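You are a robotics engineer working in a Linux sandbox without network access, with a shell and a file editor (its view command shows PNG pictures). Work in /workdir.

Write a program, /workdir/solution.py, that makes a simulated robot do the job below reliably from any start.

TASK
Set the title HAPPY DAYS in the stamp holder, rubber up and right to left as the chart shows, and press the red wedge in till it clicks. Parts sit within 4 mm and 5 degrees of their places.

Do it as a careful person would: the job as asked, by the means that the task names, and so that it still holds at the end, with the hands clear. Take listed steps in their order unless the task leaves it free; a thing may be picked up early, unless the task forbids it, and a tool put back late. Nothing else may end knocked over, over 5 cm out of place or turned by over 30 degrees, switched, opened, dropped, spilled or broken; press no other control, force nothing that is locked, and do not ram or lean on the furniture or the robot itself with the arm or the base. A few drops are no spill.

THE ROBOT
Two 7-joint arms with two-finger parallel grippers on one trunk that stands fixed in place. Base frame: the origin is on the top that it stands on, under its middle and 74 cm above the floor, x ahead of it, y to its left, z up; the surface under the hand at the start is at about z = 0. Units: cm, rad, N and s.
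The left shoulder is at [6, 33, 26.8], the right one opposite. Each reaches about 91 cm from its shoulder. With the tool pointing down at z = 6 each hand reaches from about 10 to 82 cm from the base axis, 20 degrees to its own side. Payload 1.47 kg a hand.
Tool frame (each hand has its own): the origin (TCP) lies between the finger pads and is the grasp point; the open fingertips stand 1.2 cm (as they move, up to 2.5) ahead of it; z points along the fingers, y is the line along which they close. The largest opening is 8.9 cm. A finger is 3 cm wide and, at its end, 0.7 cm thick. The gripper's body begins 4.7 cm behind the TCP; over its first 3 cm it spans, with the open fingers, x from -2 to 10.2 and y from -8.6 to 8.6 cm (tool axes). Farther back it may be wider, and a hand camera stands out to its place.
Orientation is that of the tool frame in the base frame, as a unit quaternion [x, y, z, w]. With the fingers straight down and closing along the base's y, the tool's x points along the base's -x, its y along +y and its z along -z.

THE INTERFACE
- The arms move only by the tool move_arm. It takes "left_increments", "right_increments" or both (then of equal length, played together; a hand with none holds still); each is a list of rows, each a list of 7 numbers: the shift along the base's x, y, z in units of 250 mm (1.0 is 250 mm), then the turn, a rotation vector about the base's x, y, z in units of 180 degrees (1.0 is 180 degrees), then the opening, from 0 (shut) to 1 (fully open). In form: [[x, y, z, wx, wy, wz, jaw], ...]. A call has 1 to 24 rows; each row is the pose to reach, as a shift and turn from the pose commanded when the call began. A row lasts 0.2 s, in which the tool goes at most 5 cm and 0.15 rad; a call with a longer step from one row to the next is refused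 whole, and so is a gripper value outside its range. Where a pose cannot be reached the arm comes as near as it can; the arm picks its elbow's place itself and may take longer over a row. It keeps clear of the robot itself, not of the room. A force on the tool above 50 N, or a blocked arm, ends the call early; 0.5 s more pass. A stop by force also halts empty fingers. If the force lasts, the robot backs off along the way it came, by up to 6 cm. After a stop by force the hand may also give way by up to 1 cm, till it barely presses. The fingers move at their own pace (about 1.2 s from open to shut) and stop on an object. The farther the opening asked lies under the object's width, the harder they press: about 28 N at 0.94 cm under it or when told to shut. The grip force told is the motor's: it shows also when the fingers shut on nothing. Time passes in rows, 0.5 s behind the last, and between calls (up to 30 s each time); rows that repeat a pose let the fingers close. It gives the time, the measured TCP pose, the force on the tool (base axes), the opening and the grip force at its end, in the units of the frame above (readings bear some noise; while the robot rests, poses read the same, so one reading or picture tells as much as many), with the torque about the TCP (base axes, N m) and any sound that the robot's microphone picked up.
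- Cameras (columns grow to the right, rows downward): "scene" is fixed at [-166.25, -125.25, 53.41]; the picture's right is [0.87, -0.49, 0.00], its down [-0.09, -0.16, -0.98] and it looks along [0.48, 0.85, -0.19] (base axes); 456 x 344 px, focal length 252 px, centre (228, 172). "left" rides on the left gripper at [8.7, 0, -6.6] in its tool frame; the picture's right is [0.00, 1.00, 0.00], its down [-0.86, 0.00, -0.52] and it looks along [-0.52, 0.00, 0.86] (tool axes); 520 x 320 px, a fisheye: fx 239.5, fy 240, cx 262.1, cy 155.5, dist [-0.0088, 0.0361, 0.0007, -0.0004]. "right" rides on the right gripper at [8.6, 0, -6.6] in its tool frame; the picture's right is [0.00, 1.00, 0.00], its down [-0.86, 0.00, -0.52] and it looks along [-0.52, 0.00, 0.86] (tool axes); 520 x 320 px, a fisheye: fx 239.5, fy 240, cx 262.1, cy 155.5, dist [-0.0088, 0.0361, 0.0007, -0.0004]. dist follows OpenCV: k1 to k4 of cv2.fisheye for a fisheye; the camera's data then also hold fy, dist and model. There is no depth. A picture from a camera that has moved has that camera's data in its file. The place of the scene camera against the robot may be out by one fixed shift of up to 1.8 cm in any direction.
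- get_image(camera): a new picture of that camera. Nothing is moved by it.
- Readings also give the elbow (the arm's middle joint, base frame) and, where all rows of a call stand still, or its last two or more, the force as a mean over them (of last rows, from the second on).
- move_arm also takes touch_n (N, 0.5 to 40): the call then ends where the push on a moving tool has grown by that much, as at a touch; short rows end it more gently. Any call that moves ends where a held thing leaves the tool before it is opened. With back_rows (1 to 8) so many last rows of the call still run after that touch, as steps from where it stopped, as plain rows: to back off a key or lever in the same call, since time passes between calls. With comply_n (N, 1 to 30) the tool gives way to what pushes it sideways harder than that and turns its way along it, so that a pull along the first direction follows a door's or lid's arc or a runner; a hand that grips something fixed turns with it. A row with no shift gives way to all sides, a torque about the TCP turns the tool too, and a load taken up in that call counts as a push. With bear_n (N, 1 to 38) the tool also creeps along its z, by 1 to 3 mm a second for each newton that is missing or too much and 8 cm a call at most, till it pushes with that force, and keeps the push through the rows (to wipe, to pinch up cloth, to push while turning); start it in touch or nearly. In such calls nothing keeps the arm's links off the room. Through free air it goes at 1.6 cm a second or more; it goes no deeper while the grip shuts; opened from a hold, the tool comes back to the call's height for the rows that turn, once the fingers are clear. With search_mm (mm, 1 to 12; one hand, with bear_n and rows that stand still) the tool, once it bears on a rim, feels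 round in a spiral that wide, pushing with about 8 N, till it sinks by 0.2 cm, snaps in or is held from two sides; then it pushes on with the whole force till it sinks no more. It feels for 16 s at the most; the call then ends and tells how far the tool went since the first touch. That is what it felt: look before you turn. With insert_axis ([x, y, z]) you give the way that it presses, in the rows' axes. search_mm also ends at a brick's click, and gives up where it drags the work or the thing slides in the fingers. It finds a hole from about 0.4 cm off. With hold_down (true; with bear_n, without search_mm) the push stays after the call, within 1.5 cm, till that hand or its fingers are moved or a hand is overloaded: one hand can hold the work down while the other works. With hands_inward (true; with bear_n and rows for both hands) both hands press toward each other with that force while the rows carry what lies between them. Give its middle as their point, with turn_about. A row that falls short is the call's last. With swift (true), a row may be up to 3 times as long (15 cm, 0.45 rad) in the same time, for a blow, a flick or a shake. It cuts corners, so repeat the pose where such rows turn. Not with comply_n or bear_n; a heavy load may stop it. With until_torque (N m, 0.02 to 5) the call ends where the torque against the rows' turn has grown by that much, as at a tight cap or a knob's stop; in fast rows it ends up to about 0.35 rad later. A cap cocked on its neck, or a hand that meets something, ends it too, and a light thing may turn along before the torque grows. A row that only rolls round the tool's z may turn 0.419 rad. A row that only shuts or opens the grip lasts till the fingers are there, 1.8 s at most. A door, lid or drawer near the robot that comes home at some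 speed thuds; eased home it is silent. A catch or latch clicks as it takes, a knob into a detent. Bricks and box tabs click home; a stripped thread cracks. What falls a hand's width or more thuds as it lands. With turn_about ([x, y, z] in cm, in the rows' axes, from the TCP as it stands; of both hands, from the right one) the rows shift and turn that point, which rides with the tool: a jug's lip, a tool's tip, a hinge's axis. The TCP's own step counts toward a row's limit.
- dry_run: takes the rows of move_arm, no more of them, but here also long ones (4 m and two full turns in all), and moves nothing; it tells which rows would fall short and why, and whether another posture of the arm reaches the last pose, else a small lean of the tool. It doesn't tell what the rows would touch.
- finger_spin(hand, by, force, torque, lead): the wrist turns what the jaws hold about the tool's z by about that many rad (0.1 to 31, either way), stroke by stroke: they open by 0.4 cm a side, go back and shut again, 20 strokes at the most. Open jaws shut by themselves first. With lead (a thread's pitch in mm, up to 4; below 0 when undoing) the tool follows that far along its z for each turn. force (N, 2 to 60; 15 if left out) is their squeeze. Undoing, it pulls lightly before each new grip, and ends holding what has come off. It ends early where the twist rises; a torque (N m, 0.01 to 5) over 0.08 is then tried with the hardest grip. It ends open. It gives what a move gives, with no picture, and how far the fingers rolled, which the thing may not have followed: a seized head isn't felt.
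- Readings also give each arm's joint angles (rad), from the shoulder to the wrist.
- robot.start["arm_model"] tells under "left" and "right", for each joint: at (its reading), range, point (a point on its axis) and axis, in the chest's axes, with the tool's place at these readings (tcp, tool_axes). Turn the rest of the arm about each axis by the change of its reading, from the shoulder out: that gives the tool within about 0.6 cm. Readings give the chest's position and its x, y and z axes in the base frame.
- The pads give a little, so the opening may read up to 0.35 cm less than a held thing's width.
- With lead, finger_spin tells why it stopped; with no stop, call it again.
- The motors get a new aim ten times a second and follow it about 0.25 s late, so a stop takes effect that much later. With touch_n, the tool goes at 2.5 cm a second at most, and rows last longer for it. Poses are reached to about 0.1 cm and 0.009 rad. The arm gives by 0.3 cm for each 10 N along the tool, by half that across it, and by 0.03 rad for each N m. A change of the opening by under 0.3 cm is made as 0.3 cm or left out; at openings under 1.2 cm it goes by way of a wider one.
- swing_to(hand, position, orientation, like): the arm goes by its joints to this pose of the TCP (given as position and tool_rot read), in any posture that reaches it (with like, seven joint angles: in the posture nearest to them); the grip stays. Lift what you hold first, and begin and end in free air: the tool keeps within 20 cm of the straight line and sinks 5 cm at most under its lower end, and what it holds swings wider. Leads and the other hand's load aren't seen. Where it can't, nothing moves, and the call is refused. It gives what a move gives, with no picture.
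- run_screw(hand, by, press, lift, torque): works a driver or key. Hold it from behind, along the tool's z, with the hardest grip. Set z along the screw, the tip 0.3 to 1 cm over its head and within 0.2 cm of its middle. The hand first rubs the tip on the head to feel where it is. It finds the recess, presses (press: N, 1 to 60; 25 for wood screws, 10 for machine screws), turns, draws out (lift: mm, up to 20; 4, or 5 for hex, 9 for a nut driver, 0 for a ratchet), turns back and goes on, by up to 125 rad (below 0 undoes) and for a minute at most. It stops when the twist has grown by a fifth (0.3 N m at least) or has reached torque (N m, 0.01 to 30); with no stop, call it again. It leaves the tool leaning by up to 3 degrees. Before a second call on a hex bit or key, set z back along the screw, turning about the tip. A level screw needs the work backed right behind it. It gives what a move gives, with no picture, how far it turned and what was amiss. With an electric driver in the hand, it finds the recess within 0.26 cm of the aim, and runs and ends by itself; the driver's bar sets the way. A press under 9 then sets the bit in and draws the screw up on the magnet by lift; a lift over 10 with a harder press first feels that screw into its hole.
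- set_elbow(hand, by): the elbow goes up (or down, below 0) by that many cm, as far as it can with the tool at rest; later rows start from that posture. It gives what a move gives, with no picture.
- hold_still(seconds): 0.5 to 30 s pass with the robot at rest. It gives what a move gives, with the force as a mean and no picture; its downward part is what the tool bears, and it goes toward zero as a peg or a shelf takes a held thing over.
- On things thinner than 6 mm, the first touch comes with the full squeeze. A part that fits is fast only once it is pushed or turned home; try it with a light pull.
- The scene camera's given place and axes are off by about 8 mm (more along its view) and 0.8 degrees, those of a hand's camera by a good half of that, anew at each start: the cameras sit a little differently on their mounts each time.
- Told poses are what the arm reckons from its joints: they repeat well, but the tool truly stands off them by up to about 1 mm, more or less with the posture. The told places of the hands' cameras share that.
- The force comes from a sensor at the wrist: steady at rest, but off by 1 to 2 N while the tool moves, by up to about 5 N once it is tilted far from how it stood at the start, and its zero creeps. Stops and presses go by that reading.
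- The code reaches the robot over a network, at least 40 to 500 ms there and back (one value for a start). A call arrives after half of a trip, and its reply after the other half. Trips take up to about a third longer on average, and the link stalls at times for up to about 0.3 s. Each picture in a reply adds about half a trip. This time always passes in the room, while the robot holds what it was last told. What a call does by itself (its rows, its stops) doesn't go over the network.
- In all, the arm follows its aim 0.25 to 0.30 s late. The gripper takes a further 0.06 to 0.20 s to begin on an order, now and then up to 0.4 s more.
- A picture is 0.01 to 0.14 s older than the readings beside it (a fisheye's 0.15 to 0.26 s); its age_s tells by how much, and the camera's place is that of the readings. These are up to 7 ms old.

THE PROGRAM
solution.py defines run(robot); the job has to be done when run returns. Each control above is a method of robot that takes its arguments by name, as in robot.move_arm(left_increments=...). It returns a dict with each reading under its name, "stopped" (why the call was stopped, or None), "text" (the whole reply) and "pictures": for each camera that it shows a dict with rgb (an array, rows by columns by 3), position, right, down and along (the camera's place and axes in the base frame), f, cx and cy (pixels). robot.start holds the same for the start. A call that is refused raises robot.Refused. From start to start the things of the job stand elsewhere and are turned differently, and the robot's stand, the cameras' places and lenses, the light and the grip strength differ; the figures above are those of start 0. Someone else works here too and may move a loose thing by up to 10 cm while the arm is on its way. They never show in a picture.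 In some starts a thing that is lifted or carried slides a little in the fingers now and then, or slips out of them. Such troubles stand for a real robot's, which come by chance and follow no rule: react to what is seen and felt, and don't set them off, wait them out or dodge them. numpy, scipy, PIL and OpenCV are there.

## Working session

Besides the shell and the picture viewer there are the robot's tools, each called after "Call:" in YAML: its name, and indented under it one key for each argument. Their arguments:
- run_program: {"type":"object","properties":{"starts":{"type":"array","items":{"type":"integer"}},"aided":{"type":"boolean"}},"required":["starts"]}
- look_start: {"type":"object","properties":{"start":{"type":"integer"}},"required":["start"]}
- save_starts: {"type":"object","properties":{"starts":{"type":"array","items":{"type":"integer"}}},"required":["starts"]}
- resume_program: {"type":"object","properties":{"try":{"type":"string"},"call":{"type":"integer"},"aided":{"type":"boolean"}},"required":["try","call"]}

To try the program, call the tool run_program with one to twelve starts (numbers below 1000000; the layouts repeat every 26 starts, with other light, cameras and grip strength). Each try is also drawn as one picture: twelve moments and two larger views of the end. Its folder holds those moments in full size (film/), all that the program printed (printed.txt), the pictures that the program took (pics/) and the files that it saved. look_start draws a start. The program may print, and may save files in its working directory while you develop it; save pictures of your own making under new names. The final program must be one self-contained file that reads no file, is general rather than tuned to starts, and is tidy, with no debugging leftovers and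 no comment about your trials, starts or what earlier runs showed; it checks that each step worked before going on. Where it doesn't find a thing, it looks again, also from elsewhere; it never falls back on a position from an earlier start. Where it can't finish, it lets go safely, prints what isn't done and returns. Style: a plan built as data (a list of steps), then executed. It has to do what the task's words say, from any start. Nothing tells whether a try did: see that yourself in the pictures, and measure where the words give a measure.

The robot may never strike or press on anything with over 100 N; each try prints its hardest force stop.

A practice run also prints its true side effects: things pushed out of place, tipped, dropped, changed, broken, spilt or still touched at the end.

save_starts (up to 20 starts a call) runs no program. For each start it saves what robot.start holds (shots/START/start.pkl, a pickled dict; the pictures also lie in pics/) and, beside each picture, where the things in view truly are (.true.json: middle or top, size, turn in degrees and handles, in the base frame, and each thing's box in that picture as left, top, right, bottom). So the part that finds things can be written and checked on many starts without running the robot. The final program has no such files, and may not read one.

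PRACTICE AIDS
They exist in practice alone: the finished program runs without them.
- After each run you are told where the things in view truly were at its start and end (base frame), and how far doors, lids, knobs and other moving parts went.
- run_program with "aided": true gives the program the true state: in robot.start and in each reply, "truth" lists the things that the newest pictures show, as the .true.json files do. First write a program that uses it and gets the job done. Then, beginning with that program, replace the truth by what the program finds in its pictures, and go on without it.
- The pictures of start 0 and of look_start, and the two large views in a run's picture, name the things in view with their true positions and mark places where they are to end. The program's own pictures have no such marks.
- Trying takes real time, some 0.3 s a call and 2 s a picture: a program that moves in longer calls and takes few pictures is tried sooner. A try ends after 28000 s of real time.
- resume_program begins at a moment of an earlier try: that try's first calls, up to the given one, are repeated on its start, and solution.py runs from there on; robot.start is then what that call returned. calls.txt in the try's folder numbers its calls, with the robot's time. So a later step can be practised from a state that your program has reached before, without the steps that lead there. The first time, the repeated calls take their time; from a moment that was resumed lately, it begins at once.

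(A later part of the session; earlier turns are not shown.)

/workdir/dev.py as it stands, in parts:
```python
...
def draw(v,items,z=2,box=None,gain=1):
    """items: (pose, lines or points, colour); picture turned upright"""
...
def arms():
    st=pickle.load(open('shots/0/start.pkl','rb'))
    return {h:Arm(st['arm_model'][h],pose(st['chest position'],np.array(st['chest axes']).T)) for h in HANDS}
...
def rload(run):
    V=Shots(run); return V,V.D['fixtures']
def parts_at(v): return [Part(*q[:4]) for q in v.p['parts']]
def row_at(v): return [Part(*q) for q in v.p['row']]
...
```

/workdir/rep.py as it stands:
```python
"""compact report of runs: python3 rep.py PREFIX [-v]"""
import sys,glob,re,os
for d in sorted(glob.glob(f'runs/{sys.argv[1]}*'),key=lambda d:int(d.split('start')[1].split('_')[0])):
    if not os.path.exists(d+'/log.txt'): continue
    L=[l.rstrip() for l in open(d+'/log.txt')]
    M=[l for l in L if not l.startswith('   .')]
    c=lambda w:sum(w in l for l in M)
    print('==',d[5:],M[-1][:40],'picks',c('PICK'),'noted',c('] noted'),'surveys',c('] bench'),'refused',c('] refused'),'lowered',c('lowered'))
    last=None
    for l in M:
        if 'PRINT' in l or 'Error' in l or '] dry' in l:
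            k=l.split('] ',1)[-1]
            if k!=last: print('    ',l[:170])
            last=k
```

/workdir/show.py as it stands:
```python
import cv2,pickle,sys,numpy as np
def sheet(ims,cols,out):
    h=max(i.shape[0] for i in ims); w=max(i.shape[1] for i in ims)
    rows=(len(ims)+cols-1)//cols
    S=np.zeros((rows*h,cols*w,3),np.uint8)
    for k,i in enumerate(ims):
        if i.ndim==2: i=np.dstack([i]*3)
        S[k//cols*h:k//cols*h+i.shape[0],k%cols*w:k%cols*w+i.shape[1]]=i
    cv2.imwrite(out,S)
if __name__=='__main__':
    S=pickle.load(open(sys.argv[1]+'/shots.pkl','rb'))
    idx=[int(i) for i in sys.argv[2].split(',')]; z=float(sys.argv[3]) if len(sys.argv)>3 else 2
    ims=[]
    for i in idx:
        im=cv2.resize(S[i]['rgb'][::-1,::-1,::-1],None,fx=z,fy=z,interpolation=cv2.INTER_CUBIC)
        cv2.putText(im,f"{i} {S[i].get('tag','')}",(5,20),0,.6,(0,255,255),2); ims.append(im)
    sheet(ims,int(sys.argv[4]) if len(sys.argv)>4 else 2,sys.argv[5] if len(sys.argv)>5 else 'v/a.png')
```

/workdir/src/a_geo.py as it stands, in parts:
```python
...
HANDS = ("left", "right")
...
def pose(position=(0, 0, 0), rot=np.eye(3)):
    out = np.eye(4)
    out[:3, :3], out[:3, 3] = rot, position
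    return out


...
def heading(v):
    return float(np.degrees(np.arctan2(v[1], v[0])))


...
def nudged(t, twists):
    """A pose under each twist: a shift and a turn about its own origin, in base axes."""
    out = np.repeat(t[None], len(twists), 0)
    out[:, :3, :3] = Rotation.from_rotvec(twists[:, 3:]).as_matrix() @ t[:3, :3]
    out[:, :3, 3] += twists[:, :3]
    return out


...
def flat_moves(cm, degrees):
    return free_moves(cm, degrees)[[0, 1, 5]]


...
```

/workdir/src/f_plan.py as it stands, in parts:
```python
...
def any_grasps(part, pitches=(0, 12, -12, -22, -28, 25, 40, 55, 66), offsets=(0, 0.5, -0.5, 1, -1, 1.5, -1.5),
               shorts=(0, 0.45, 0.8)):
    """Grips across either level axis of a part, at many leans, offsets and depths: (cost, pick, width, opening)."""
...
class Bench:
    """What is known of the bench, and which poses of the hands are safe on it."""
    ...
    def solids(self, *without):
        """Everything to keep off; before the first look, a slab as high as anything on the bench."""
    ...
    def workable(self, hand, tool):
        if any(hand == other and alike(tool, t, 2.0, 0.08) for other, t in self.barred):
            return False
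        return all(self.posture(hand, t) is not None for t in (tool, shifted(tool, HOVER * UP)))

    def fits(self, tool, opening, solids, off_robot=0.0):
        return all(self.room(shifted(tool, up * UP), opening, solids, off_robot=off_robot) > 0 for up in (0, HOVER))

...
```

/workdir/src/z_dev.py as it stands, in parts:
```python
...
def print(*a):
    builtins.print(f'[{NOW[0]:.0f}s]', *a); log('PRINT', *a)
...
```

```bash
cd /workdir && python3 rep.py 023; cat lg.sh; ./lg.sh 023_start107 380 440 200 all | head -40
```

```text
== 023_start104 [651s #73] END cpu 48 picks 14 noted 5 surveys 2 refused 0 lowered 13
== 023_start105 [526s #55] END cpu 18 picks 11 noted 2 surveys 1 refused 0 lowered 11
== 023_start106 [716s #85] END cpu 55 picks 18 noted 11 surveys 1 refused 0 lowered 14
     [135s #20] PRINT A: it slipped out of the fingers
     [230s #33] PRINT P: it is no longer where it was seen
     [250s #34] PRINT P: it slipped out of the fingers
== 023_start107 [603s #71] END cpu 34 picks 14 noted 7 surveys 1 refused 0 lowered 12
     [95s #16] PRINT H: it slipped out of the fingers
     [195s #30] PRINT P: it slipped out of the fingers
     [408s #49] PRINT A: the grip missed
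== 023_start108 [928s #101] END cpu 59 picks 20 noted 14 surveys 1 refused 1 lowered 12
     [109s #16] PRINT H: it slipped out of the fingers
     [408s #51] PRINT A: it slipped out of the fingers
== 023_start109 [667s #76] END cpu 41 picks 16 noted 8 surveys 1 refused 0 lowered 11
== 023_start110 [801s #85] END cpu 60 picks 17 noted 8 surveys 2 refused 4 lowered 14
     [252s #32] PRINT Y: the grip missed
     [446s #51] PRINT Y: no clear way for the arm
== 023_start112 [696s #74] END cpu 36 picks 16 noted 8 surveys 1 refused 1 lowered 12
     [297s #34] PRINT Y: it slipped out of the fingers
== 023_start113 [707s #71] END cpu 42 picks 15 noted 7 surveys 1 refused 0 lowered 15
== 023_start114 [743s #74] END cpu 51 picks 16 noted 8 surveys 1 refused 0 lowered 12
     [132s #20] PRINT A: it is no longer where it was seen
     [172s #21] PRINT A: it slipped out of the fingers
== 023_start115 [571s #59] END cpu 26 picks 13 noted 4 surveys 1 refused 0 lowered 11
== 023_start116 [584s #59] END cpu 22 picks 13 noted 4 surveys 1 refused 0 lowered 11
     [440s #42] PRINT Y: it slipped out of the fingers
#!/bin/bash
# lg.sh RUN from to [width] [all]
( [ -n "$5" ] && cat runs/$1/log.txt || grep -v '^   \.' runs/$1/log.txt ) | sed 's/np.float64//g; s/^   \. //; s/ q \[[^]]*\]//; s/stopped in row \([0-9]*\) ([a-z]* hand): the force on the tool changed by as much as was asked; the commanded pose now[^[]*/TOUCH\1 /' | awk -v a=$2 -v b=$3 '{t=substr($1,2)+0; if(t>=a&&t<=b)print}' | cut -c1-${4:-170}; echo
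[382s #48] travel l [47.15, 47.4, 16.73] F [0.3, 0.0, 0.0] w 3.81  
[384s #48] travel l [8.39, 82.27, 21.87] F [0.3, 0.1, 0.0] w 3.81  
[387s #48] travel l [-42.9, 55.85, 26.77] F [0.4, 0.3, 0.4] w 3.81  
[389s #48] set_jaws r [-42.91, -55.78, 26.78] F [-0.1, 0.4, -0.3] w 3.53  
[390s #48] travel r [-25.71, -47.73, 26.76] F [0.1, 0.0, -0.4] w 3.53  
[393s #48] travel r [-1.59, -67.25, 25.29] F [-0.1, -0.1, -0.4] w 3.53  
[396s #48] travel r [28.59, -59.9, 23.81] F [-0.4, 0.2, 0.0] w 3.53  
[398s #48] travel r [41.01, -31.44, 22.43] F [0.1, 0.1, -0.2] w 3.53  
[400s #48] travel r [26.16, -4.31, 20.98] F [-0.1, -0.2, -0.3] w 3.53  
[402s #48] travel r [19.27, 20.43, 8.27] F [0.0, -0.1, -0.3] w 3.53  
[402s #49] confirm A 0.97
[402s #49] hover [-0.26 -0.56  0.  ] -0.2 []
[405s #49] glide r [19.03, 19.87, 4.41] F [0.1, 0.1, 0.0] w 3.53  
[407s #49] set_jaws r [19.04, 19.87, 4.41] F [-0.1, -0.1, -0.1] w 0.0  
[408s #49] set_jaws r [19.04, 19.87, 4.4] F [0.0, -0.1, -0.2] w 3.6  
[408s #49] PRINT A: the grip missed
[410s #49] glide r [19.05, 19.87, 11.98] F [0.0, -0.1, 0.0] w 3.6  
[412s #49] travel r [21.19, 17.23, 11.5] F [0.0, 0.4, 0.0] w 3.6  
[414s #49] set_jaws r [21.22, 17.24, 11.49] F [-0.5, 0.0, 0.0] w 8.89  
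[417s #50] travel r [18.5, 18.46, 12.14] F [-0.2, 0.4, 0.1] w 8.89  
[417s #51] noted []  []
[420s #51] travel r [22.21, 27.15, 14.9] F [0.0, 0.1, -0.3] w 8.89  
[422s #51] travel r [25.51, 27.48, 17.5] F [0.1, -0.1, -0.9] w 8.89  
[425s #52] travel r [28.33, 20.52, 17.42] F [-0.1, 0.2, -0.4] w 8.89  
[428s #53] travel r [18.47, 10.67, 17.43] F [0.0, 0.1, -0.3] w 8.89  
[428s #54] noted [('B', [32.36, 19.03, 3.05], -87, 1.0, 1, 1), ('V', [25.38, 30.01, 3.05], -91, 1.0, 1, 1), ('A', [17.57, 14.72, 1.65], 128, 1.0, 1, 1)]  []
[428s #54] PICK A right [17.56 14.73  1.65] w 2.4 open 3.6 pitch 0 goal [30.6  7.4  4.2]
[434s #54] set_jaws r [18.47, 10.68, 17.43] F [0.1, 0.4, -0.4] w 3.6  
[436s #54] travel r [18.05, 14.17, 8.33] F [0.3, -0.1, 0.0] w 3.6  
[436s #55] confirm A 0.97
[436s #55] hover [-0.01 -0.01  0.  ] -0.1 []
[439s #55] glide r [18.09, 14.01, 4.33] F [0.0, -0.1, -0.1] w 3.6  
[440s #55] set_jaws r [18.09, 14.01, 4.33] F [0.2, -0.3, 0.0] w 2.42  
```

```bash
cd /workdir && ./lg.sh 023_start110 200 560 260
```

```text
[203s #27] lowered 0.06 push 0.0 0.7 at 30.56
[210s #28] after [ 0.04 -0.04  0.  ] []
[210s #28] STEP set P as number 4
[210s #28] PICK P right [24.15  8.07  3.05] w 2.4 open 3.6 pitch 0 goal [30.6 -9.9  4.2]
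[215s #29] hover [ 0.05 -0.03  0.  ] -0.2 []
[224s #30] held [0.   0.   0.15] 1.5 1.12 []
[234s #30] lowered 0.06 push 0.3 0.5 at 30.59
[241s #31] after [0.08 0.03 0.  ] []
[241s #31] STEP set Y as number 5
[241s #31] PICK Y right [35.65 19.21  3.05] w 2.4 open 3.6 pitch 0 goal [30.6 -8.1  4.2]
[245s #32] hover [ 0.13 -0.1   0.  ] 0.1 []
[252s #32] PRINT Y: the grip missed
[262s #34] noted []  []
[272s #37] noted [('wedge', [45.14, 25.18, 2.95], 18, 1.0, 1, 0), ('*', [45.85, 11.42, 3.05], -94, 1.0, 1, 1), ('B', [32.57, 8.92, 3.05], -85, 1.0, 1, 1), ('V', [25.57, 19.92, 3.05], -91, 1.0, 1, 1), ('Y', [32.5, 23.91, 3.05], 51, 1.0, 1, 1)]  [1.14, 0.88, 0.7
[272s #37] PICK Y right [32.47 23.95  3.05] w 2.4 open 3.6 pitch 0 goal [30.6 -8.1  4.2]
[283s #38] hover [ 0.05 -0.04  0.  ] 0.7 []
[292s #39] held [ 0.   -0.    0.13] -1.6 1.08 []
[301s #39] lowered 1.1 push 0.1 -0.3 at 30.57
[304s #39] lowered 0.03 push -0.4 0.3 at 30.59
[311s #40] after [0.09 0.03 0.  ] []
[311s #40] STEP set * as number 6
[311s #40] PICK * right [45.86 11.49  3.05] w 2.4 open 3.6 pitch 0 goal [30.6 -6.3  4.2]
[318s #41] hover [-0.08 -0.07  0.  ] 0.6 []
[326s #42] held [-0.    0.   -0.12] 1.8 1.18 []
[334s #42] lowered 1.14 push -2.5 0.1 at 30.57
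[339s #42] lowered 0.09 push 0.1 0.6 at 30.55
[347s #43] after [ 0.08 -0.06  0.  ] []
[347s #43] STEP set D as number 7
[347s #43] PICK D right [ 33.01 -24.26   3.05] w 2.4 open 3.6 pitch 0 goal [30.6 -4.5  4.2]
[350s #44] hover [-0.06 -0.11  0.  ] 0.2 []
[359s #45] held [-0.    0.   -0.17] 1.9 1.2 []
[369s #45] lowered 0.17 push -0.3 1.0 at 30.55
[377s #46] after [-0.01 -0.07  0.  ] []
[377s #46] STEP set A as number 8
[377s #46] PICK A left [ 16.32 -23.58   1.65] w 2.4 open 3.6 pitch 0 goal [30.6 -2.7  4.2]
[400s #47] hover [-0.12  0.07  0.  ] -1.2 []
[409s #48] held [ 0.    0.   -0.07] 0.5 1.25 []
[419s #48] lowered 0.1 push 0.3 0.5 at 30.58
[425s #49] after [-0.17  0.01  0.  ] []
[425s #49] STEP set Y as number 9
[432s #51] noted [('?', [15.96, -29.5, 0.9], 170, 0.0, 1, 1)] [([0.0, -0.68], 'H', 0.0, 0.0)] []
[432s #51] PICK ? left [ 15.96 -29.5    0.9 ] w 2.4 open 3.6 pitch -12 goal [ 32.5 -27.    2.3]
[436s #51] refused 0 False it found no way there; nothing moved [ 16.47 -29.58   7.45] -190 [1.34 0.79 0.   1.33 0.22 1.11 1.07] every row is in reach
[443s #51] refused 0 True it found no way there; nothing moved [ 16.47 -29.58   7.45] -190 [1.34 0.79 0.   1.33 0.22 1.11 1.07] every row is in reach
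[446s #51] PRINT Y: no clear way for the arm
[447s #51] PICK ? left [ 15.96 -29.5    0.9 ] w 2.4 open 3.6 pitch -22 goal [ 32.5 -27.    2.3]
[447s #51] refused 0 False it found no way there; nothing moved [ 16.88 -29.65   7.57] -190 [1.28 0.88 0.   1.18 0.36 1.28 0.97] left hand would fall short: row 1, 2, 3 (row 1: the arm would meet the robot's body; short by 1.4 cm and 0.052 rad; no clear postur
[456s #51] refused 0 True it found no way there; nothing moved [ 16.88 -29.65   7.57] -190 [1.28 0.88 0.   1.18 0.36 1.28 0.97] every row is in reach
[460s #51] PRINT Y: no clear way for the arm
[461s #51] PICK ? left [ 15.96 -29.5    0.9 ] w 3.3 open 4.0 pitch 66 goal [ 40.5 -45.    2.3]
[480s #51] PRINT Y: no clear way for the arm
[544s #61] bench [('wedge', [45.1, 25.2, 3.0], 1), ('V', [25.6, 20.0, 3.0], 1), ('B', [32.5, 9.0, 3.0], 1), ('O', [32.5, -34.1, 3.0], 1), ('R', [39.5, -26.1, 3.0], 1), ('S', [25.0, -27.1, 3.0], 1), ('?', [16.0, -29.6, 0.9], 0)] [30.56 -7.07] Counter({'Y': 1})
```

View /workdir/runs/023_start110/film.png

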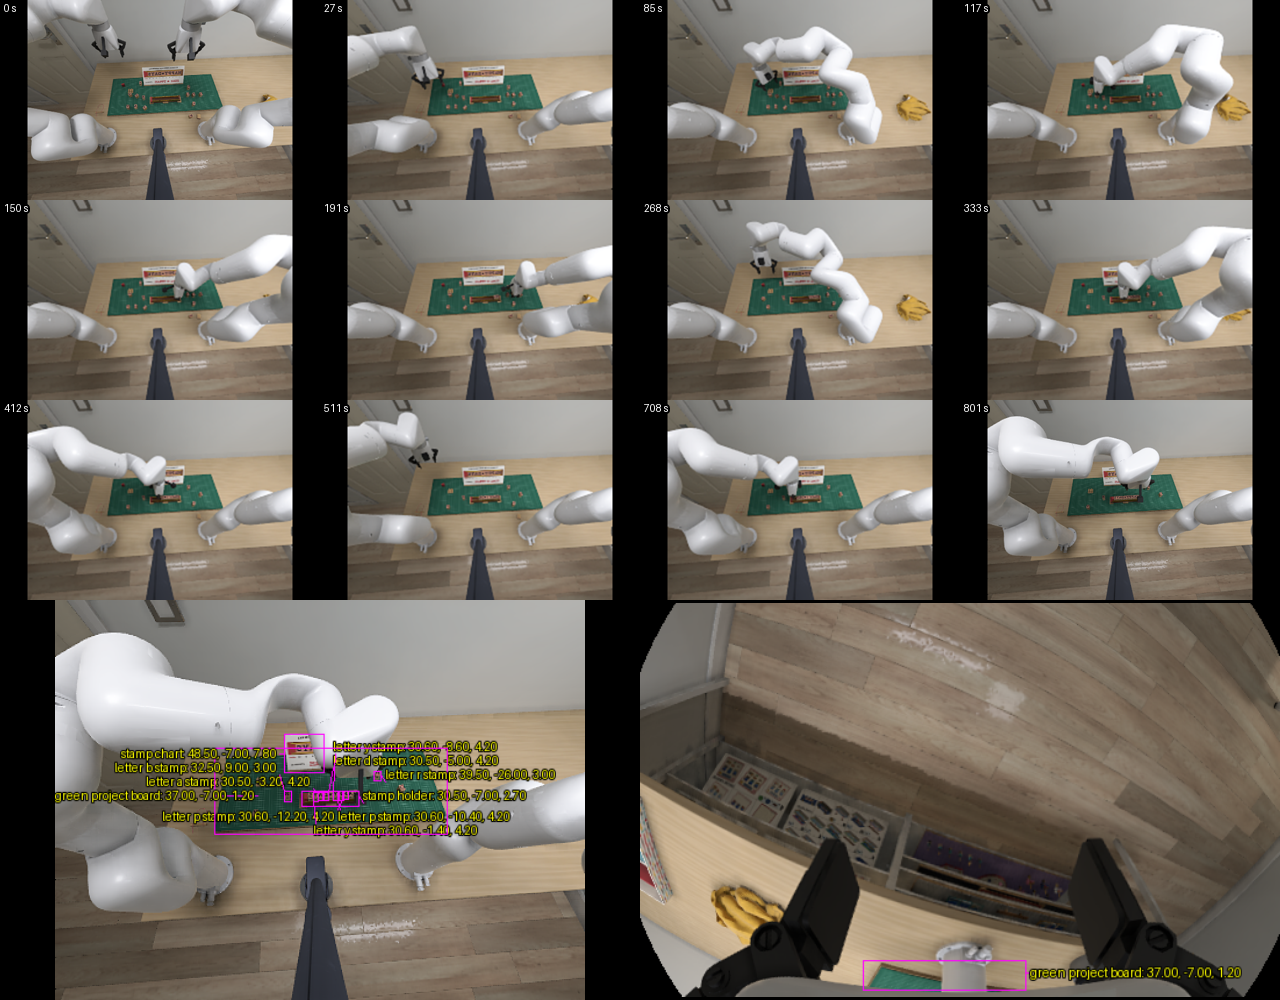

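```bash
cd /workdir && ./lg.sh 023_start110 425 482 230 all; ./lg.sh 023_start110 544 680 200
```

```text
[425s #48] glide l [30.59, -2.44, 11.6] F [0.0, 0.1, -0.1] w 3.81  
[425s #49] confirm A 0.98
[425s #49] after [-0.17  0.01  0.  ] []
[425s #49] STEP set Y as number 9
[429s #49] travel l [20.11, -28.86, 10.71] F [-0.2, -0.1, 0.1] w 3.81  
[431s #49] set_jaws l [20.11, -28.87, 10.71] F [0.2, 0.0, 0.1] w 8.89  
[432s #50] travel l [19.2, -26.9, 10.69] F [-0.5, -0.7, -0.2] w 8.89  
[432s #51] noted [('?', [15.96, -29.5, 0.9], 170, 0.0, 1, 1)] [([0.0, -0.68], 'H', 0.0, 0.0)] []
[432s #51] PICK ? left [ 15.96 -29.5    0.9 ] w 2.4 open 3.6 pitch -12 goal [ 32.5 -27.    2.3]
[436s #51] set_jaws l [19.19, -26.9, 10.69] F [-0.3, 0.0, -0.2] w 3.57  
[436s #51] refused 0 False it found no way there; nothing moved [ 16.47 -29.58   7.45] -190 [1.34 0.79 0.   1.33 0.22 1.11 1.07] every row is in reach
[439s #51] travel l [26.09, 4.39, 21.0] F [-0.4, -0.4, 0.0] w 3.57  
[440s #51] travel l [26.08, 4.33, 20.96] F [0.1, 0.1, -0.1] w 3.57  
[443s #51] travel l [24.95, -14.33, 18.77] F [-0.3, 0.2, -0.3] w 3.57  
[443s #51] refused 0 True it found no way there; nothing moved [ 16.47 -29.58   7.45] -190 [1.34 0.79 0.   1.33 0.22 1.11 1.07] every row is in reach
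[445s #51] travel l [16.49, -29.48, 12.94] F [0.2, -0.4, -0.7] w 3.57  
[446s #51] glide l [16.51, -29.54, 11.28] F [-0.4, 0.1, -0.2] w 3.57  
[446s #51] PRINT Y: no clear way for the arm
[447s #51] glide l [16.48, -29.53, 12.01] F [0.0, 0.4, -0.4] w 3.57  
[447s #51] PICK ? left [ 15.96 -29.5    0.9 ] w 2.4 open 3.6 pitch -22 goal [ 32.5 -27.    2.3]
[447s #51] refused 0 False it found no way there; nothing moved [ 16.88 -29.65   7.57] -190 [1.28 0.88 0.   1.18 0.36 1.28 0.97] left hand would fall short: row 1, 2, 3 (row 1: the arm would meet the robot's body; short by 1.4 cm 
[451s #51] travel l [25.05, -13.96, 20.67] F [0.0, -0.2, -0.2] w 3.57  
[453s #51] travel l [26.06, 4.24, 20.97] F [-0.3, 0.2, -0.5] w 3.57  
[454s #51] travel l [26.07, 4.25, 20.98] F [-0.2, -0.2, -0.3] w 3.57  
[456s #51] travel l [25.14, -14.9, 19.08] F [0.2, 0.2, -0.3] w 3.57  
[456s #51] refused 0 True it found no way there; nothing moved [ 16.88 -29.65   7.57] -190 [1.28 0.88 0.   1.18 0.36 1.28 0.97] every row is in reach
[458s #51] travel l [16.89, -29.59, 12.99] F [-0.2, 0.1, 0.1] w 3.57  
[460s #51] glide l [16.87, -29.6, 10.73] F [-0.2, 0.1, -0.2] w 3.57  
[460s #51] PRINT Y: no clear way for the arm
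[461s #51] glide l [16.96, -29.65, 12.05] F [-0.1, 0.1, -0.4] w 3.57  
[461s #51] PICK ? left [ 15.96 -29.5    0.9 ] w 3.3 open 4.0 pitch 66 goal [ 40.5 -45.    2.3]
[463s #51] set_jaws l [16.95, -29.64, 12.02] F [0.0, -0.3, -0.4] w 3.95  
[465s #51] glide l [16.92, -29.59, 13.0] F [-0.1, -0.3, -0.4] w 3.95  
[467s #51] travel l [25.19, -14.51, 21.41] F [-0.4, 0.3, -0.3] w 3.95  
[469s #51] travel l [26.04, 4.36, 21.0] F [-0.2, -0.1, -0.2] w 3.95  
[474s #51] travel l [26.06, 4.27, 21.0] F [-0.5, 0.0, -0.1] w 3.95  
[477s #51] travel l [15.49, -16.66, 20.97] F [0.2, 0.0, 0.0] w 3.95  
[479s #51] travel l [16.33, -27.28, 13.04] F [0.1, -0.1, 0.1] w 3.95  
[480s #51] glide l [16.39, -27.31, 9.14] F [-0.2, -0.1, -0.3] w 3.95  
[480s #51] PRINT Y: no clear way for the arm
[482s #51] glide l [16.38, -27.24, 11.97] F [0.3, -0.1, 0.1] w 3.95  

[544s #61] bench [('wedge', [45.1, 25.2, 3.0], 1), ('V', [25.6, 20.0, 3.0], 1), ('B', [32.5, 9.0, 3.0], 1), ('O', [32.5, -34.1, 3.0], 1), ('R', [39.5, -26.1, 3.0], 1), ('S', [25.0, -27.1, 3.0], 1), ('
[564s #63] noted [('?', [15.88, -29.56, 0.9], 170, 0.0, 1, 1)] [([0.0, -0.59], 'H', 0.0, 0.0), ([0.73, 0.05], 'Y', 0.37, 0.06), ([0.0, -0.77], 'H', 0.0, 0.0), ([-0.42, 0.0], 'H', 0.0, 0.0)] []
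[564s #63] PICK ? right [ 15.88 -29.56   0.9 ] w 2.4 open 3.6 pitch -28 goal [ 32.5 -27.    2.3]
[570s #64] hover [-0.03  0.06  0.  ] -0.8 []
[595s #67] noted [('Y', [32.64, -27.08, 2.3], -39, 0.0, 1, 1)] [([0.84, -0.87], 'Y', 0.96, 0.08), ([-0.88, 0.84], '*', 0.78, 0.1)] []
[595s #67] PICK Y left [ 32.64 -27.08   2.3 ] w 2.4 open 3.6 pitch -22 goal [32.6 25.   3. ]
[622s #68] hover [0.12 0.13 0.  ] 0.6 []
[636s #69] held [ 0.   -0.   -0.32] 1.9 1.44 []
[652s #71] noted [('Y', [32.57, 25.09, 3.05], 35, 1.0, 1, 1)]  []
[652s #71] PICK Y left [32.57 25.09  3.05] w 2.4 open 3.6 pitch 0 goal [30.6 -0.9  4.2]
[659s #72] hover [0.06 0.06 0.  ] 0.0 []
[672s #73] held [-0.    0.   -0.01] -0.4 1.17 []
```

```bash
cd /workdir && cat t24.py | head -20; grep -h "PICK ?" runs/*_start6/log.txt runs/*_start32/log.txt 2>/dev/null | cut -c1-120; cat > t52.py <<'E'
from dev import *
V,F=rload('023_start110'); v=V[63]
b=Bench(arms()); b.fixtures=F; b.parts=parts_at(V[64]); b.row=row_at(V[64])
p=[q for q in b.parts if q.name=='?'][0]; print(p.pose)
t0=p.pose.copy(); rng=np.random.default_rng(0)
for k in range(6):
    p.pose=t0 if k==0 else nudged(t0,rng.normal(size=(1,3))@flat_moves(.1,1))[0]
    S=b.solids(p); out=Counter()
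    for cost,pick,w,o in any_grasps(p):
        if b.fits(pick,o,S):
            for h in HANDS:
                if b.workable(h,pick): out[(h,round(w,1),round(np.degrees(np.arcsin(pick[2,0]))),round(heading(pick[:3,1])-90))]+=1
    print(p.at,dict(out))
E
python3 t52.py
```

```text
from dev import *
class Fake:
    start=pickle.load(open('shots/0/start.pkl','rb'))
def rig_at(v,F):
    r=Rig(Fake); r.bench.fixtures=F; r.bench.parts=parts_at(v); r.active=v.hand
    r.reading={**r.reading,f'{v.hand}_position':v.tool[:3,3],f'{v.hand}_tool_rot':Rotation.from_matrix(v.tool[:3,:3]).as_quat(),f'{v.hand}_width':v.opening,f'{v.hand}_joint angles':r.bench.posture(v.hand,v.tool)}
    return r
if __name__=='__main__':
    V,F=rload('014_start17')
    r=rig_at(V[17],F); print(r.tool(),r.reading['right_joint angles'])
    t=pose(r.arms['right'].shoulder+turn('z',-165)@(42,0,0),tool_rot(15)); q=r.bench.posture('right',t); print(q)
    a=r.reading['right_joint angles']
    for qq in np.linspace(a,q,12):
        T=r.arms['right'].forward(qq)[0]; print(T[:3,3],r.bench.room(T,8.9,r.bench.solids()),r.bench.room(T,8.9,[r.bench.shoulder['left']]))
    for h in (13,17,21,26,32): print(h,r.arms['right'].solve(raised(r.tool(),h),a))
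[338s #39] PICK ? left [ 15.84 -29.45   0.9 ] w 2.4 open 3.6 pitch -12 goal [ 32.5 -26.9   2.3]
[[ -0.    -0.17  -0.99  15.88]
 [  0.    -0.99   0.17 -29.56]
 [ -1.     0.     0.     0.9 ]
 [  0.     0.     0.     1.  ]]
[ 15.88 -29.56   0.9 ] {('left', np.float64(2.4), -12, -190): 20, ('left', np.float64(2.4), -22, -190): 8, ('left', np.float64(2.4), -28, -190): 2}
[ 15.89 -29.57   0.9 ] {('left', np.float64(2.4), -12, -189): 20, ('left', np.float64(2.4), -22, -189): 8}
[ 15.89 -29.61   0.9 ] {('left', np.float64(2.4), -12, -190): 20, ('left', np.float64(2.4), -22, -190): 8, ('left', np.float64(2.4), -28, -190): 2, ('right', np.float64(2.4), -28, -190): 2}
[ 16.01 -29.46   0.9 ] {('left', np.float64(2.4), -12, -191): 20, ('left', np.float64(2.4), -22, -191): 8, ('left', np.float64(2.4), -28, -191): 2, ('right', np.float64(2.4), -28, -191): 2, ('left', np.float64(3.3), 66, 79): 2, ('left', np.float64(3.3), -28, -101): 1}
[ 15.75 -29.62   0.9 ] {('left', np.float64(2.4), -12, -190): 20, ('left', np.float64(2.4), -22, -190): 12, ('left', np.float64(2.4), -28, -190): 10, ('right', np.float64(2.4), -28, -190): 2}
[ 15.65 -29.58   0.9 ] {('left', np.float64(2.4), -12, -191): 14, ('left', np.float64(2.4), -22, -191): 12, ('left', np.float64(2.4), -28, -191): 10, ('right', np.float64(2.4), -28, -191): 2}
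```

```bash
cd /workdir && grep -n "^   \. \[\(446\|460\|480\)s\|refused" runs/023_start110/log.txt | cut -c1-520; grep -l "PICK ? left \[ 15.84" runs/*/log.txt; ls -d runs/*_start{6,32,58,84}; grep -n "^ *\(2[2-4][0-9]\)" runs/023_start110/calls.txt | cut -c1-160 | head -5
```

```text
259:[436s #51] refused 0 False it found no way there; nothing moved [ 16.47 -29.58   7.45] -190 [1.34 0.79 0.   1.33 0.22 1.11 1.07] every row is in reach
263:[443s #51] refused 0 True it found no way there; nothing moved [ 16.47 -29.58   7.45] -190 [1.34 0.79 0.   1.33 0.22 1.11 1.07] every row is in reach
265:   . [446s #51] glide l [16.51, -29.54, 11.28] F [-0.4, 0.1, -0.2] w 3.57 q [1.3, 0.7, -0.0, 1.3, 0.2, 1.2, 1.1]  
269:[447s #51] refused 0 False it found no way there; nothing moved [ 16.88 -29.65   7.57] -190 [1.28 0.88 0.   1.18 0.36 1.28 0.97] left hand would fall short: row 1, 2, 3 (row 1: the arm would meet the robot's body; short by 1.4 cm and 0.052 rad; no clear posture reaches the last pose from here; it does with the tool turned by [-0.192, -0.157, 0.07] rad about the base axes)
274:[456s #51] refused 0 True it found no way there; nothing moved [ 16.88 -29.65   7.57] -190 [1.28 0.88 0.   1.18 0.36 1.28 0.97] every row is in reach
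276:   . [460s #51] glide l [16.87, -29.6, 10.73] F [-0.2, 0.1, -0.2] w 3.57 q [1.3, 0.8, -0.0, 1.2, 0.4, 1.3, 1.0]  
287:   . [480s #51] glide l [16.39, -27.31, 9.14] F [-0.2, -0.1, -0.3] w 3.95 q [1.3, 0.5, -0.0, 2.1, 2.5, 0.7, -2.8]  
runs/018_start32/log.txt
runs/013_start6
runs/018_start32
220:220 406.0 s move_arm
221:221 409.4 s swing_to
222:222 409.6 s get_image
223:223 410.9 s move_arm
224:224 412.2 s move_arm
ls: cannot access 'runs/*_start84': No such file or directory
```

```bash
cd /workdir && awk '{t=$0; sub(/^   \. /,"",t); s=substr(t,2)+0; if(s>=300&&s<=362)print}' runs/018_start32/log.txt | cut -c1-190; grep "travel r \[-" runs/018_start32/log.txt | tail -2 | cut -c1-190;  grep "travel r \[-" runs/023_start110/log.txt | tail -2 | cut -c1-190; grep "^   \. \[4[0-4].s" runs/023_start110/log.txt | grep travel | cut -c1-190
```

```text
   . [301s #34] travel l [41.01, 31.5, 22.41] F [-0.6, 0.1, -0.2] w 3.55 q [0.0, -0.4, -0.0, 2.4, 0.0, 1.1, 1.2]  
   . [304s #34] travel l [26.1, 4.37, 21.01] F [-0.5, 0.1, -0.1] w 3.55 q [0.9, -0.4, 0.0, 2.5, 0.0, 1.1, 1.6]  
   . [306s #34] travel l [15.54, -23.6, 8.32] F [-0.6, 0.3, 0.0] w 3.55 q [1.4, 0.5, 0.0, 1.8, -0.0, 0.9, 1.6]  
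   . [306s #35] confirm A 0.99
[306s #35] hover [-0.15  0.09  0.  ] -1.3 [('TRUE', 'letter a stamp', [0.1, -0.19, -0.05], 1, 0)]
   . [308s #35] glide l [15.49, -23.43, 4.35] F [-0.1, -0.1, -0.1] w 3.55 q [1.4, 0.6, 0.0, 1.8, -0.0, 0.8, 1.6]  
   . [310s #35] set_jaws l [15.49, -23.43, 4.36] F [-0.2, -0.1, 0.3] w 2.4 q [1.4, 0.6, 0.0, 1.8, -0.0, 0.8, 1.6]  
   . [312s #35] glide l [15.48, -23.38, 10.06] F [-0.2, -0.1, -0.4] w 2.4 q [1.4, 0.5, 0.0, 1.8, -0.0, 0.9, 1.6]  
   . [315s #35] travel l [30.5, -1.78, 11.81] F [-0.3, 0.1, -0.5] w 2.4 q [1.0, 0.0, -0.0, 2.4, -0.0, 0.8, -0.6]  
[315s #36] held [0.   0.   0.18] 4.3 1.15 [('TRUE', 'letter a stamp', [0.0, 0.18, -0.02], 0, 0)]
   . [316s #36] glide l [30.51, -1.83, 11.81] F [-0.5, 0.0, -0.4] w 2.4 q [1.0, 0.0, -0.0, 2.4, -0.0, 0.8, -0.6]  
   . [317s #36] force l [30.52, -1.82, 11.81] F [-0.6, 0.0, -0.3] w 2.4 q [1.0, 0.0, -0.0, 2.4, -0.0, 0.8, -0.6]  
   . [322s #36] glide l [30.5, -1.79, 6.94] F [-0.5, 0.2, 0.8] w 2.4 q [1.0, 0.1, 0.0, 2.4, 0.0, 0.6, -0.6] stopped in row 22 (left hand): the force on the tool changed by as much as was ask
   . [324s #36] force l [30.5, -1.79, 6.94] F [-0.5, 0.3, 0.6] w 2.4 q [1.0, 0.1, 0.0, 2.4, 0.0, 0.6, -0.6]  
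[324s #36] lowered 0.05 push 0.1 0.9 at 30.5
   . [325s #36] glide l [30.49, -1.77, 7.04] F [-0.4, 0.3, 0.0] w 2.4 q [1.0, 0.1, 0.0, 2.4, 0.0, 0.6, -0.6]  
   . [328s #36] glide l [30.52, -2.67, 6.97] F [-0.7, 2.1, 0.4] w 2.4 q [1.0, 0.1, 0.0, 2.4, 0.0, 0.6, -0.6] stopped in row 15 (left hand): the force on the tool changed by as much as was as
   . [329s #36] set_jaws l [30.51, -2.72, 7.02] F [-0.7, 0.2, 0.0] w 3.79 q [1.0, 0.1, 0.0, 2.4, 0.0, 0.6, -0.6]  
   . [331s #36] glide l [30.49, -2.66, 11.6] F [-0.6, -0.2, -0.1] w 3.79 q [1.0, 0.0, 0.0, 2.3, 0.0, 0.8, -0.6]  
   . [331s #37] confirm A 0.98
[331s #37] after [-0.04  0.15  0.  ] [('TRUE', 'letter a stamp', [0.01, -0.1, 0.0], 0, 0)]
[331s #37] STEP set Y as number 9
   . [334s #37] travel l [20.17, -30.15, 10.68] F [-0.5, 0.0, 0.1] w 3.79 q [1.3, 0.8, -0.0, 1.1, 0.2, 1.3, 1.0]  
   . [335s #37] set_jaws l [20.17, -30.12, 10.67] F [-0.5, 0.1, -0.1] w 8.88 q [1.3, 0.8, -0.0, 1.2, 0.2, 1.3, 1.0]  
   . [338s #38] travel l [18.22, -25.72, 10.69] F [-0.6, -0.2, -0.1] w 8.88 q [1.3, 0.5, 0.0, 1.8, 0.3, 0.7, 2.2]  
[338s #39] noted [('?', [15.84, -29.45, 0.9], 170, 0.0, 1, 1)] [([0.0, -0.87], 'H', 0.0, 0.0)] []
[338s #39] PICK ? left [ 15.84 -29.45   0.9 ] w 2.4 open 3.6 pitch -12 goal [ 32.5 -26.9   2.3]
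   . [341s #39] set_jaws l [18.23, -25.74, 10.72] F [-0.6, -0.2, 0.0] w 3.6 q [1.3, 0.5, 0.0, 1.8, 0.3, 0.7, 2.1]  
   . [343s #39] travel l [16.88, -29.6, 7.0] F [-0.3, 0.0, -0.2] w 3.6 q [1.3, 0.8, 0.0, 1.3, 0.2, 1.1, 1.1]  
   . [343s #40] confirm ? 0.44
[343s #40] hover [-0.05  0.08  0.  ] -0.7 [('TRUE', 'letter y stamp', [0.22, -0.13, -0.0], -1, 90)]
   . [346s #40] glide l [16.82, -29.57, 2.97] F [-0.4, 0.0, 0.1] w 3.6 q [1.3, 0.9, 0.0, 1.3, 0.2, 1.0, 1.0]  
   . [348s #40] set_jaws l [16.82, -29.57, 2.98] F [-0.5, 0.1, 0.2] w 2.4 q [1.3, 0.9, 0.0, 1.3, 0.2, 1.0, 1.0]  
   . [349s #40] glide l [16.81, -29.54, 8.67] F [-0.6, 0.0, -0.3] w 2.4 q [1.3, 0.8, 0.0, 1.3, 0.2, 1.1, 1.1]  
   . [351s #40] travel l [33.38, -27.12, 8.38] F [-0.6, -0.1, -0.3] w 2.4 q [1.1, 1.0, -0.0, 1.0, 0.2, 1.3, 0.9]  
   . [355s #40] glide l [33.41, -27.08, 4.41] F [-0.7, 0.2, 0.7] w 2.4 q [1.1, 1.0, 0.0, 1.0, 0.2, 1.2, 0.8] stopped in row 16 (left hand): the force on the tool changed by as much as was as
   . [357s #40] set_jaws l [33.53, -27.0, 4.4] F [-0.6, 0.1, 0.0] w 3.79 q [1.1, 1.0, 0.0, 1.0, 0.2, 1.2, 0.8]  
   . [358s #40] glide l [33.58, -27.04, 8.88] F [-0.6, 0.0, -0.4] w 3.79 q [1.1, 1.0, 0.0, 1.0, 0.2, 1.3, 0.9]  
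   . [360s #40] travel l [34.85, -27.26, 12.6] F [-0.9, -0.1, 0.1] w 3.79 q [1.1, 0.8, 0.0, 1.1, 0.1, 1.3, 0.9]  
   . [361s #40] set_jaws l [34.88, -27.28, 12.64] F [-0.6, 0.1, -0.1] w 8.88 q [1.1, 0.8, 0.0, 1.1, 0.1, 1.3, 0.9]  
   . [463s #50] travel r [-25.72, -47.74, 26.83] F [0.2, 0.6, 1.1] w 3.79 q [-2.6, -0.4, -0.1, 2.3, -0.0, 1.2, 0.0]  
   . [465s #50] travel r [-42.91, -55.79, 26.78] F [0.6, 0.6, 1.0] w 3.79 q [-2.6, 0.2, -0.2, 1.7, 0.0, 1.3, -0.0]  
   . [603s #67] travel r [-0.2, -77.29, 24.92] F [0.1, -0.9, 0.3] w 8.89 q [-1.6, -0.1, -0.1, 2.1, -0.0, 1.1, -0.9]  
   . [605s #67] travel r [-42.83, -55.8, 26.87] F [0.3, -0.6, 0.9] w 8.89 q [-2.6, 0.2, -0.1, 1.7, 0.0, 1.3, -0.0]  
   . [400s #46] travel l [15.54, -23.78, 8.3] F [-0.2, -0.1, 0.2] w 3.57 q [1.4, 0.5, -0.0, 1.8, 0.0, 0.9, 1.6]  
   . [409s #47] travel l [30.61, -1.9, 11.81] F [-0.3, -0.2, 0.2] w 2.42 q [1.0, 0.0, 0.0, 2.4, 0.0, 0.8, -0.6]  
   . [429s #49] travel l [20.11, -28.86, 10.71] F [-0.2, -0.1, 0.1] w 3.81 q [1.3, 0.7, 0.0, 1.4, 0.3, 1.1, 1.3]  
   . [432s #50] travel l [19.2, -26.9, 10.69] F [-0.5, -0.7, -0.2] w 8.89 q [1.3, 0.5, -0.0, 1.7, 0.3, 0.8, 1.8]  
   . [439s #51] travel l [26.09, 4.39, 21.0] F [-0.4, -0.4, 0.0] w 3.57 q [0.9, -0.4, 0.0, 2.5, 0.0, 1.1, 1.8]  
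   . [440s #51] travel l [26.08, 4.33, 20.96] F [0.1, 0.1, -0.1] w 3.57 q [1.0, -0.4, 0.0, 2.5, 0.0, 1.1, 1.1]  
   . [443s #51] travel l [24.95, -14.33, 18.77] F [-0.3, 0.2, -0.3] w 3.57 q [1.1, 0.2, 0.0, 1.9, 0.1, 1.1, 1.1]  
   . [445s #51] travel l [16.49, -29.48, 12.94] F [0.2, -0.4, -0.7] w 3.57 q [1.3, 0.7, -0.0, 1.3, 0.2, 1.2, 1.1]  
```

```bash
cd /workdir && grep "^   \. \[3[7-9].s" runs/023_start110/log.txt | grep travel | cut -c1-150; grep "^   \. \[2[7-9].s" runs/018_start32/log.txt | grep travel | cut -c1-150; ls runs/023_start110 runs/023_start110/film; cat > t53.py <<'E'
from dev import *
V,F=rload('023_start110'); W,_=rload('018_start32')
cv2.imwrite('o.png',np.vstack([np.hstack([draw(v,[],1) for v in vs]) for vs in ((V[50],V[51],V[64]),(W[38],W[39],W[40]))]))
E
python3 t53.py
```

```text
   . [380s #46] travel r [47.89, -47.06, 16.75] F [0.1, -1.0, 0.4] w 3.81 q [-0.2, -0.0, -0.1, 2.2, 0.0, 0.9, -0.5]  
   . [382s #46] travel r [8.76, -82.49, 21.77] F [0.5, -0.9, 0.5] w 3.81 q [-1.5, 0.1, -0.0, 2.0, 0.0, 1.1, -0.2]  
   . [385s #46] travel r [-42.92, -55.65, 26.8] F [0.3, -0.8, 0.1] w 3.81 q [-2.6, 0.2, -0.1, 1.7, 0.0, 1.3, -0.0]  
   . [389s #46] travel l [-25.72, 47.75, 26.83] F [0.1, 0.0, 0.0] w 3.57 q [-2.6, -0.4, -0.1, 2.3, -0.0, 1.2, 0.0]  
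   . [392s #46] travel l [-1.59, 67.27, 25.28] F [-0.2, 0.2, 0.1] w 3.57 q [-1.7, -0.4, -0.0, 2.4, -0.0, 1.2, 0.4]  
   . [394s #46] travel l [28.61, 59.86, 23.89] F [0.0, 0.4, 0.0] w 3.57 q [-0.9, -0.4, -0.0, 2.4, -0.0, 1.1, 0.8]  
   . [396s #46] travel l [41.02, 31.37, 22.38] F [0.1, 0.3, 0.0] w 3.57 q [0.0, -0.4, 0.0, 2.4, 0.0, 1.1, 1.2]  
   . [398s #46] travel l [26.05, 4.27, 21.04] F [-0.2, -0.1, 0.0] w 3.57 q [0.9, -0.4, 0.0, 2.5, 0.0, 1.1, 1.6]  
   . [286s #34] travel r [47.88, -47.09, 16.63] F [-0.1, 0.4, 0.8] w 3.79 q [-0.2, -0.0, -0.1, 2.2, -0.0, 0.9, -0.5]  
   . [288s #34] travel r [8.8, -82.63, 21.77] F [0.1, 0.1, 0.9] w 3.79 q [-1.5, 0.1, -0.0, 1.9, 0.0, 1.1, -0.2]  
   . [290s #34] travel r [-42.95, -55.73, 26.81] F [0.1, 0.4, 0.7] w 3.79 q [-2.6, 0.2, -0.1, 1.7, 0.0, 1.3, -0.0]  
   . [295s #34] travel l [-25.77, 47.78, 26.71] F [-0.6, 0.2, -0.4] w 3.55 q [-2.7, -0.4, 0.0, 2.3, 0.0, 1.2, -0.0]  
   . [297s #34] travel l [-1.57, 67.36, 25.29] F [-0.4, 0.0, -0.2] w 3.55 q [-1.7, -0.4, -0.0, 2.4, -0.0, 1.2, 0.4]  
   . [298s #34] travel l [28.52, 59.89, 23.86] F [-0.7, 0.1, -0.1] w 3.55 q [-0.9, -0.4, -0.0, 2.4, -0.0, 1.1, 0.8]  
runs/023_start110:
calls.txt
film
film.png
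log.txt
pics
printed.txt
run.pkl
solution.py

runs/023_start110/film:
00_0s.png
01_27s.png
02_85s.png
03_117s.png
04_150s.png
05_191s.png
06_268s.png
07_333s.png
08_412s.png
09_511s.png
10_708s.png
11_801s.png
```

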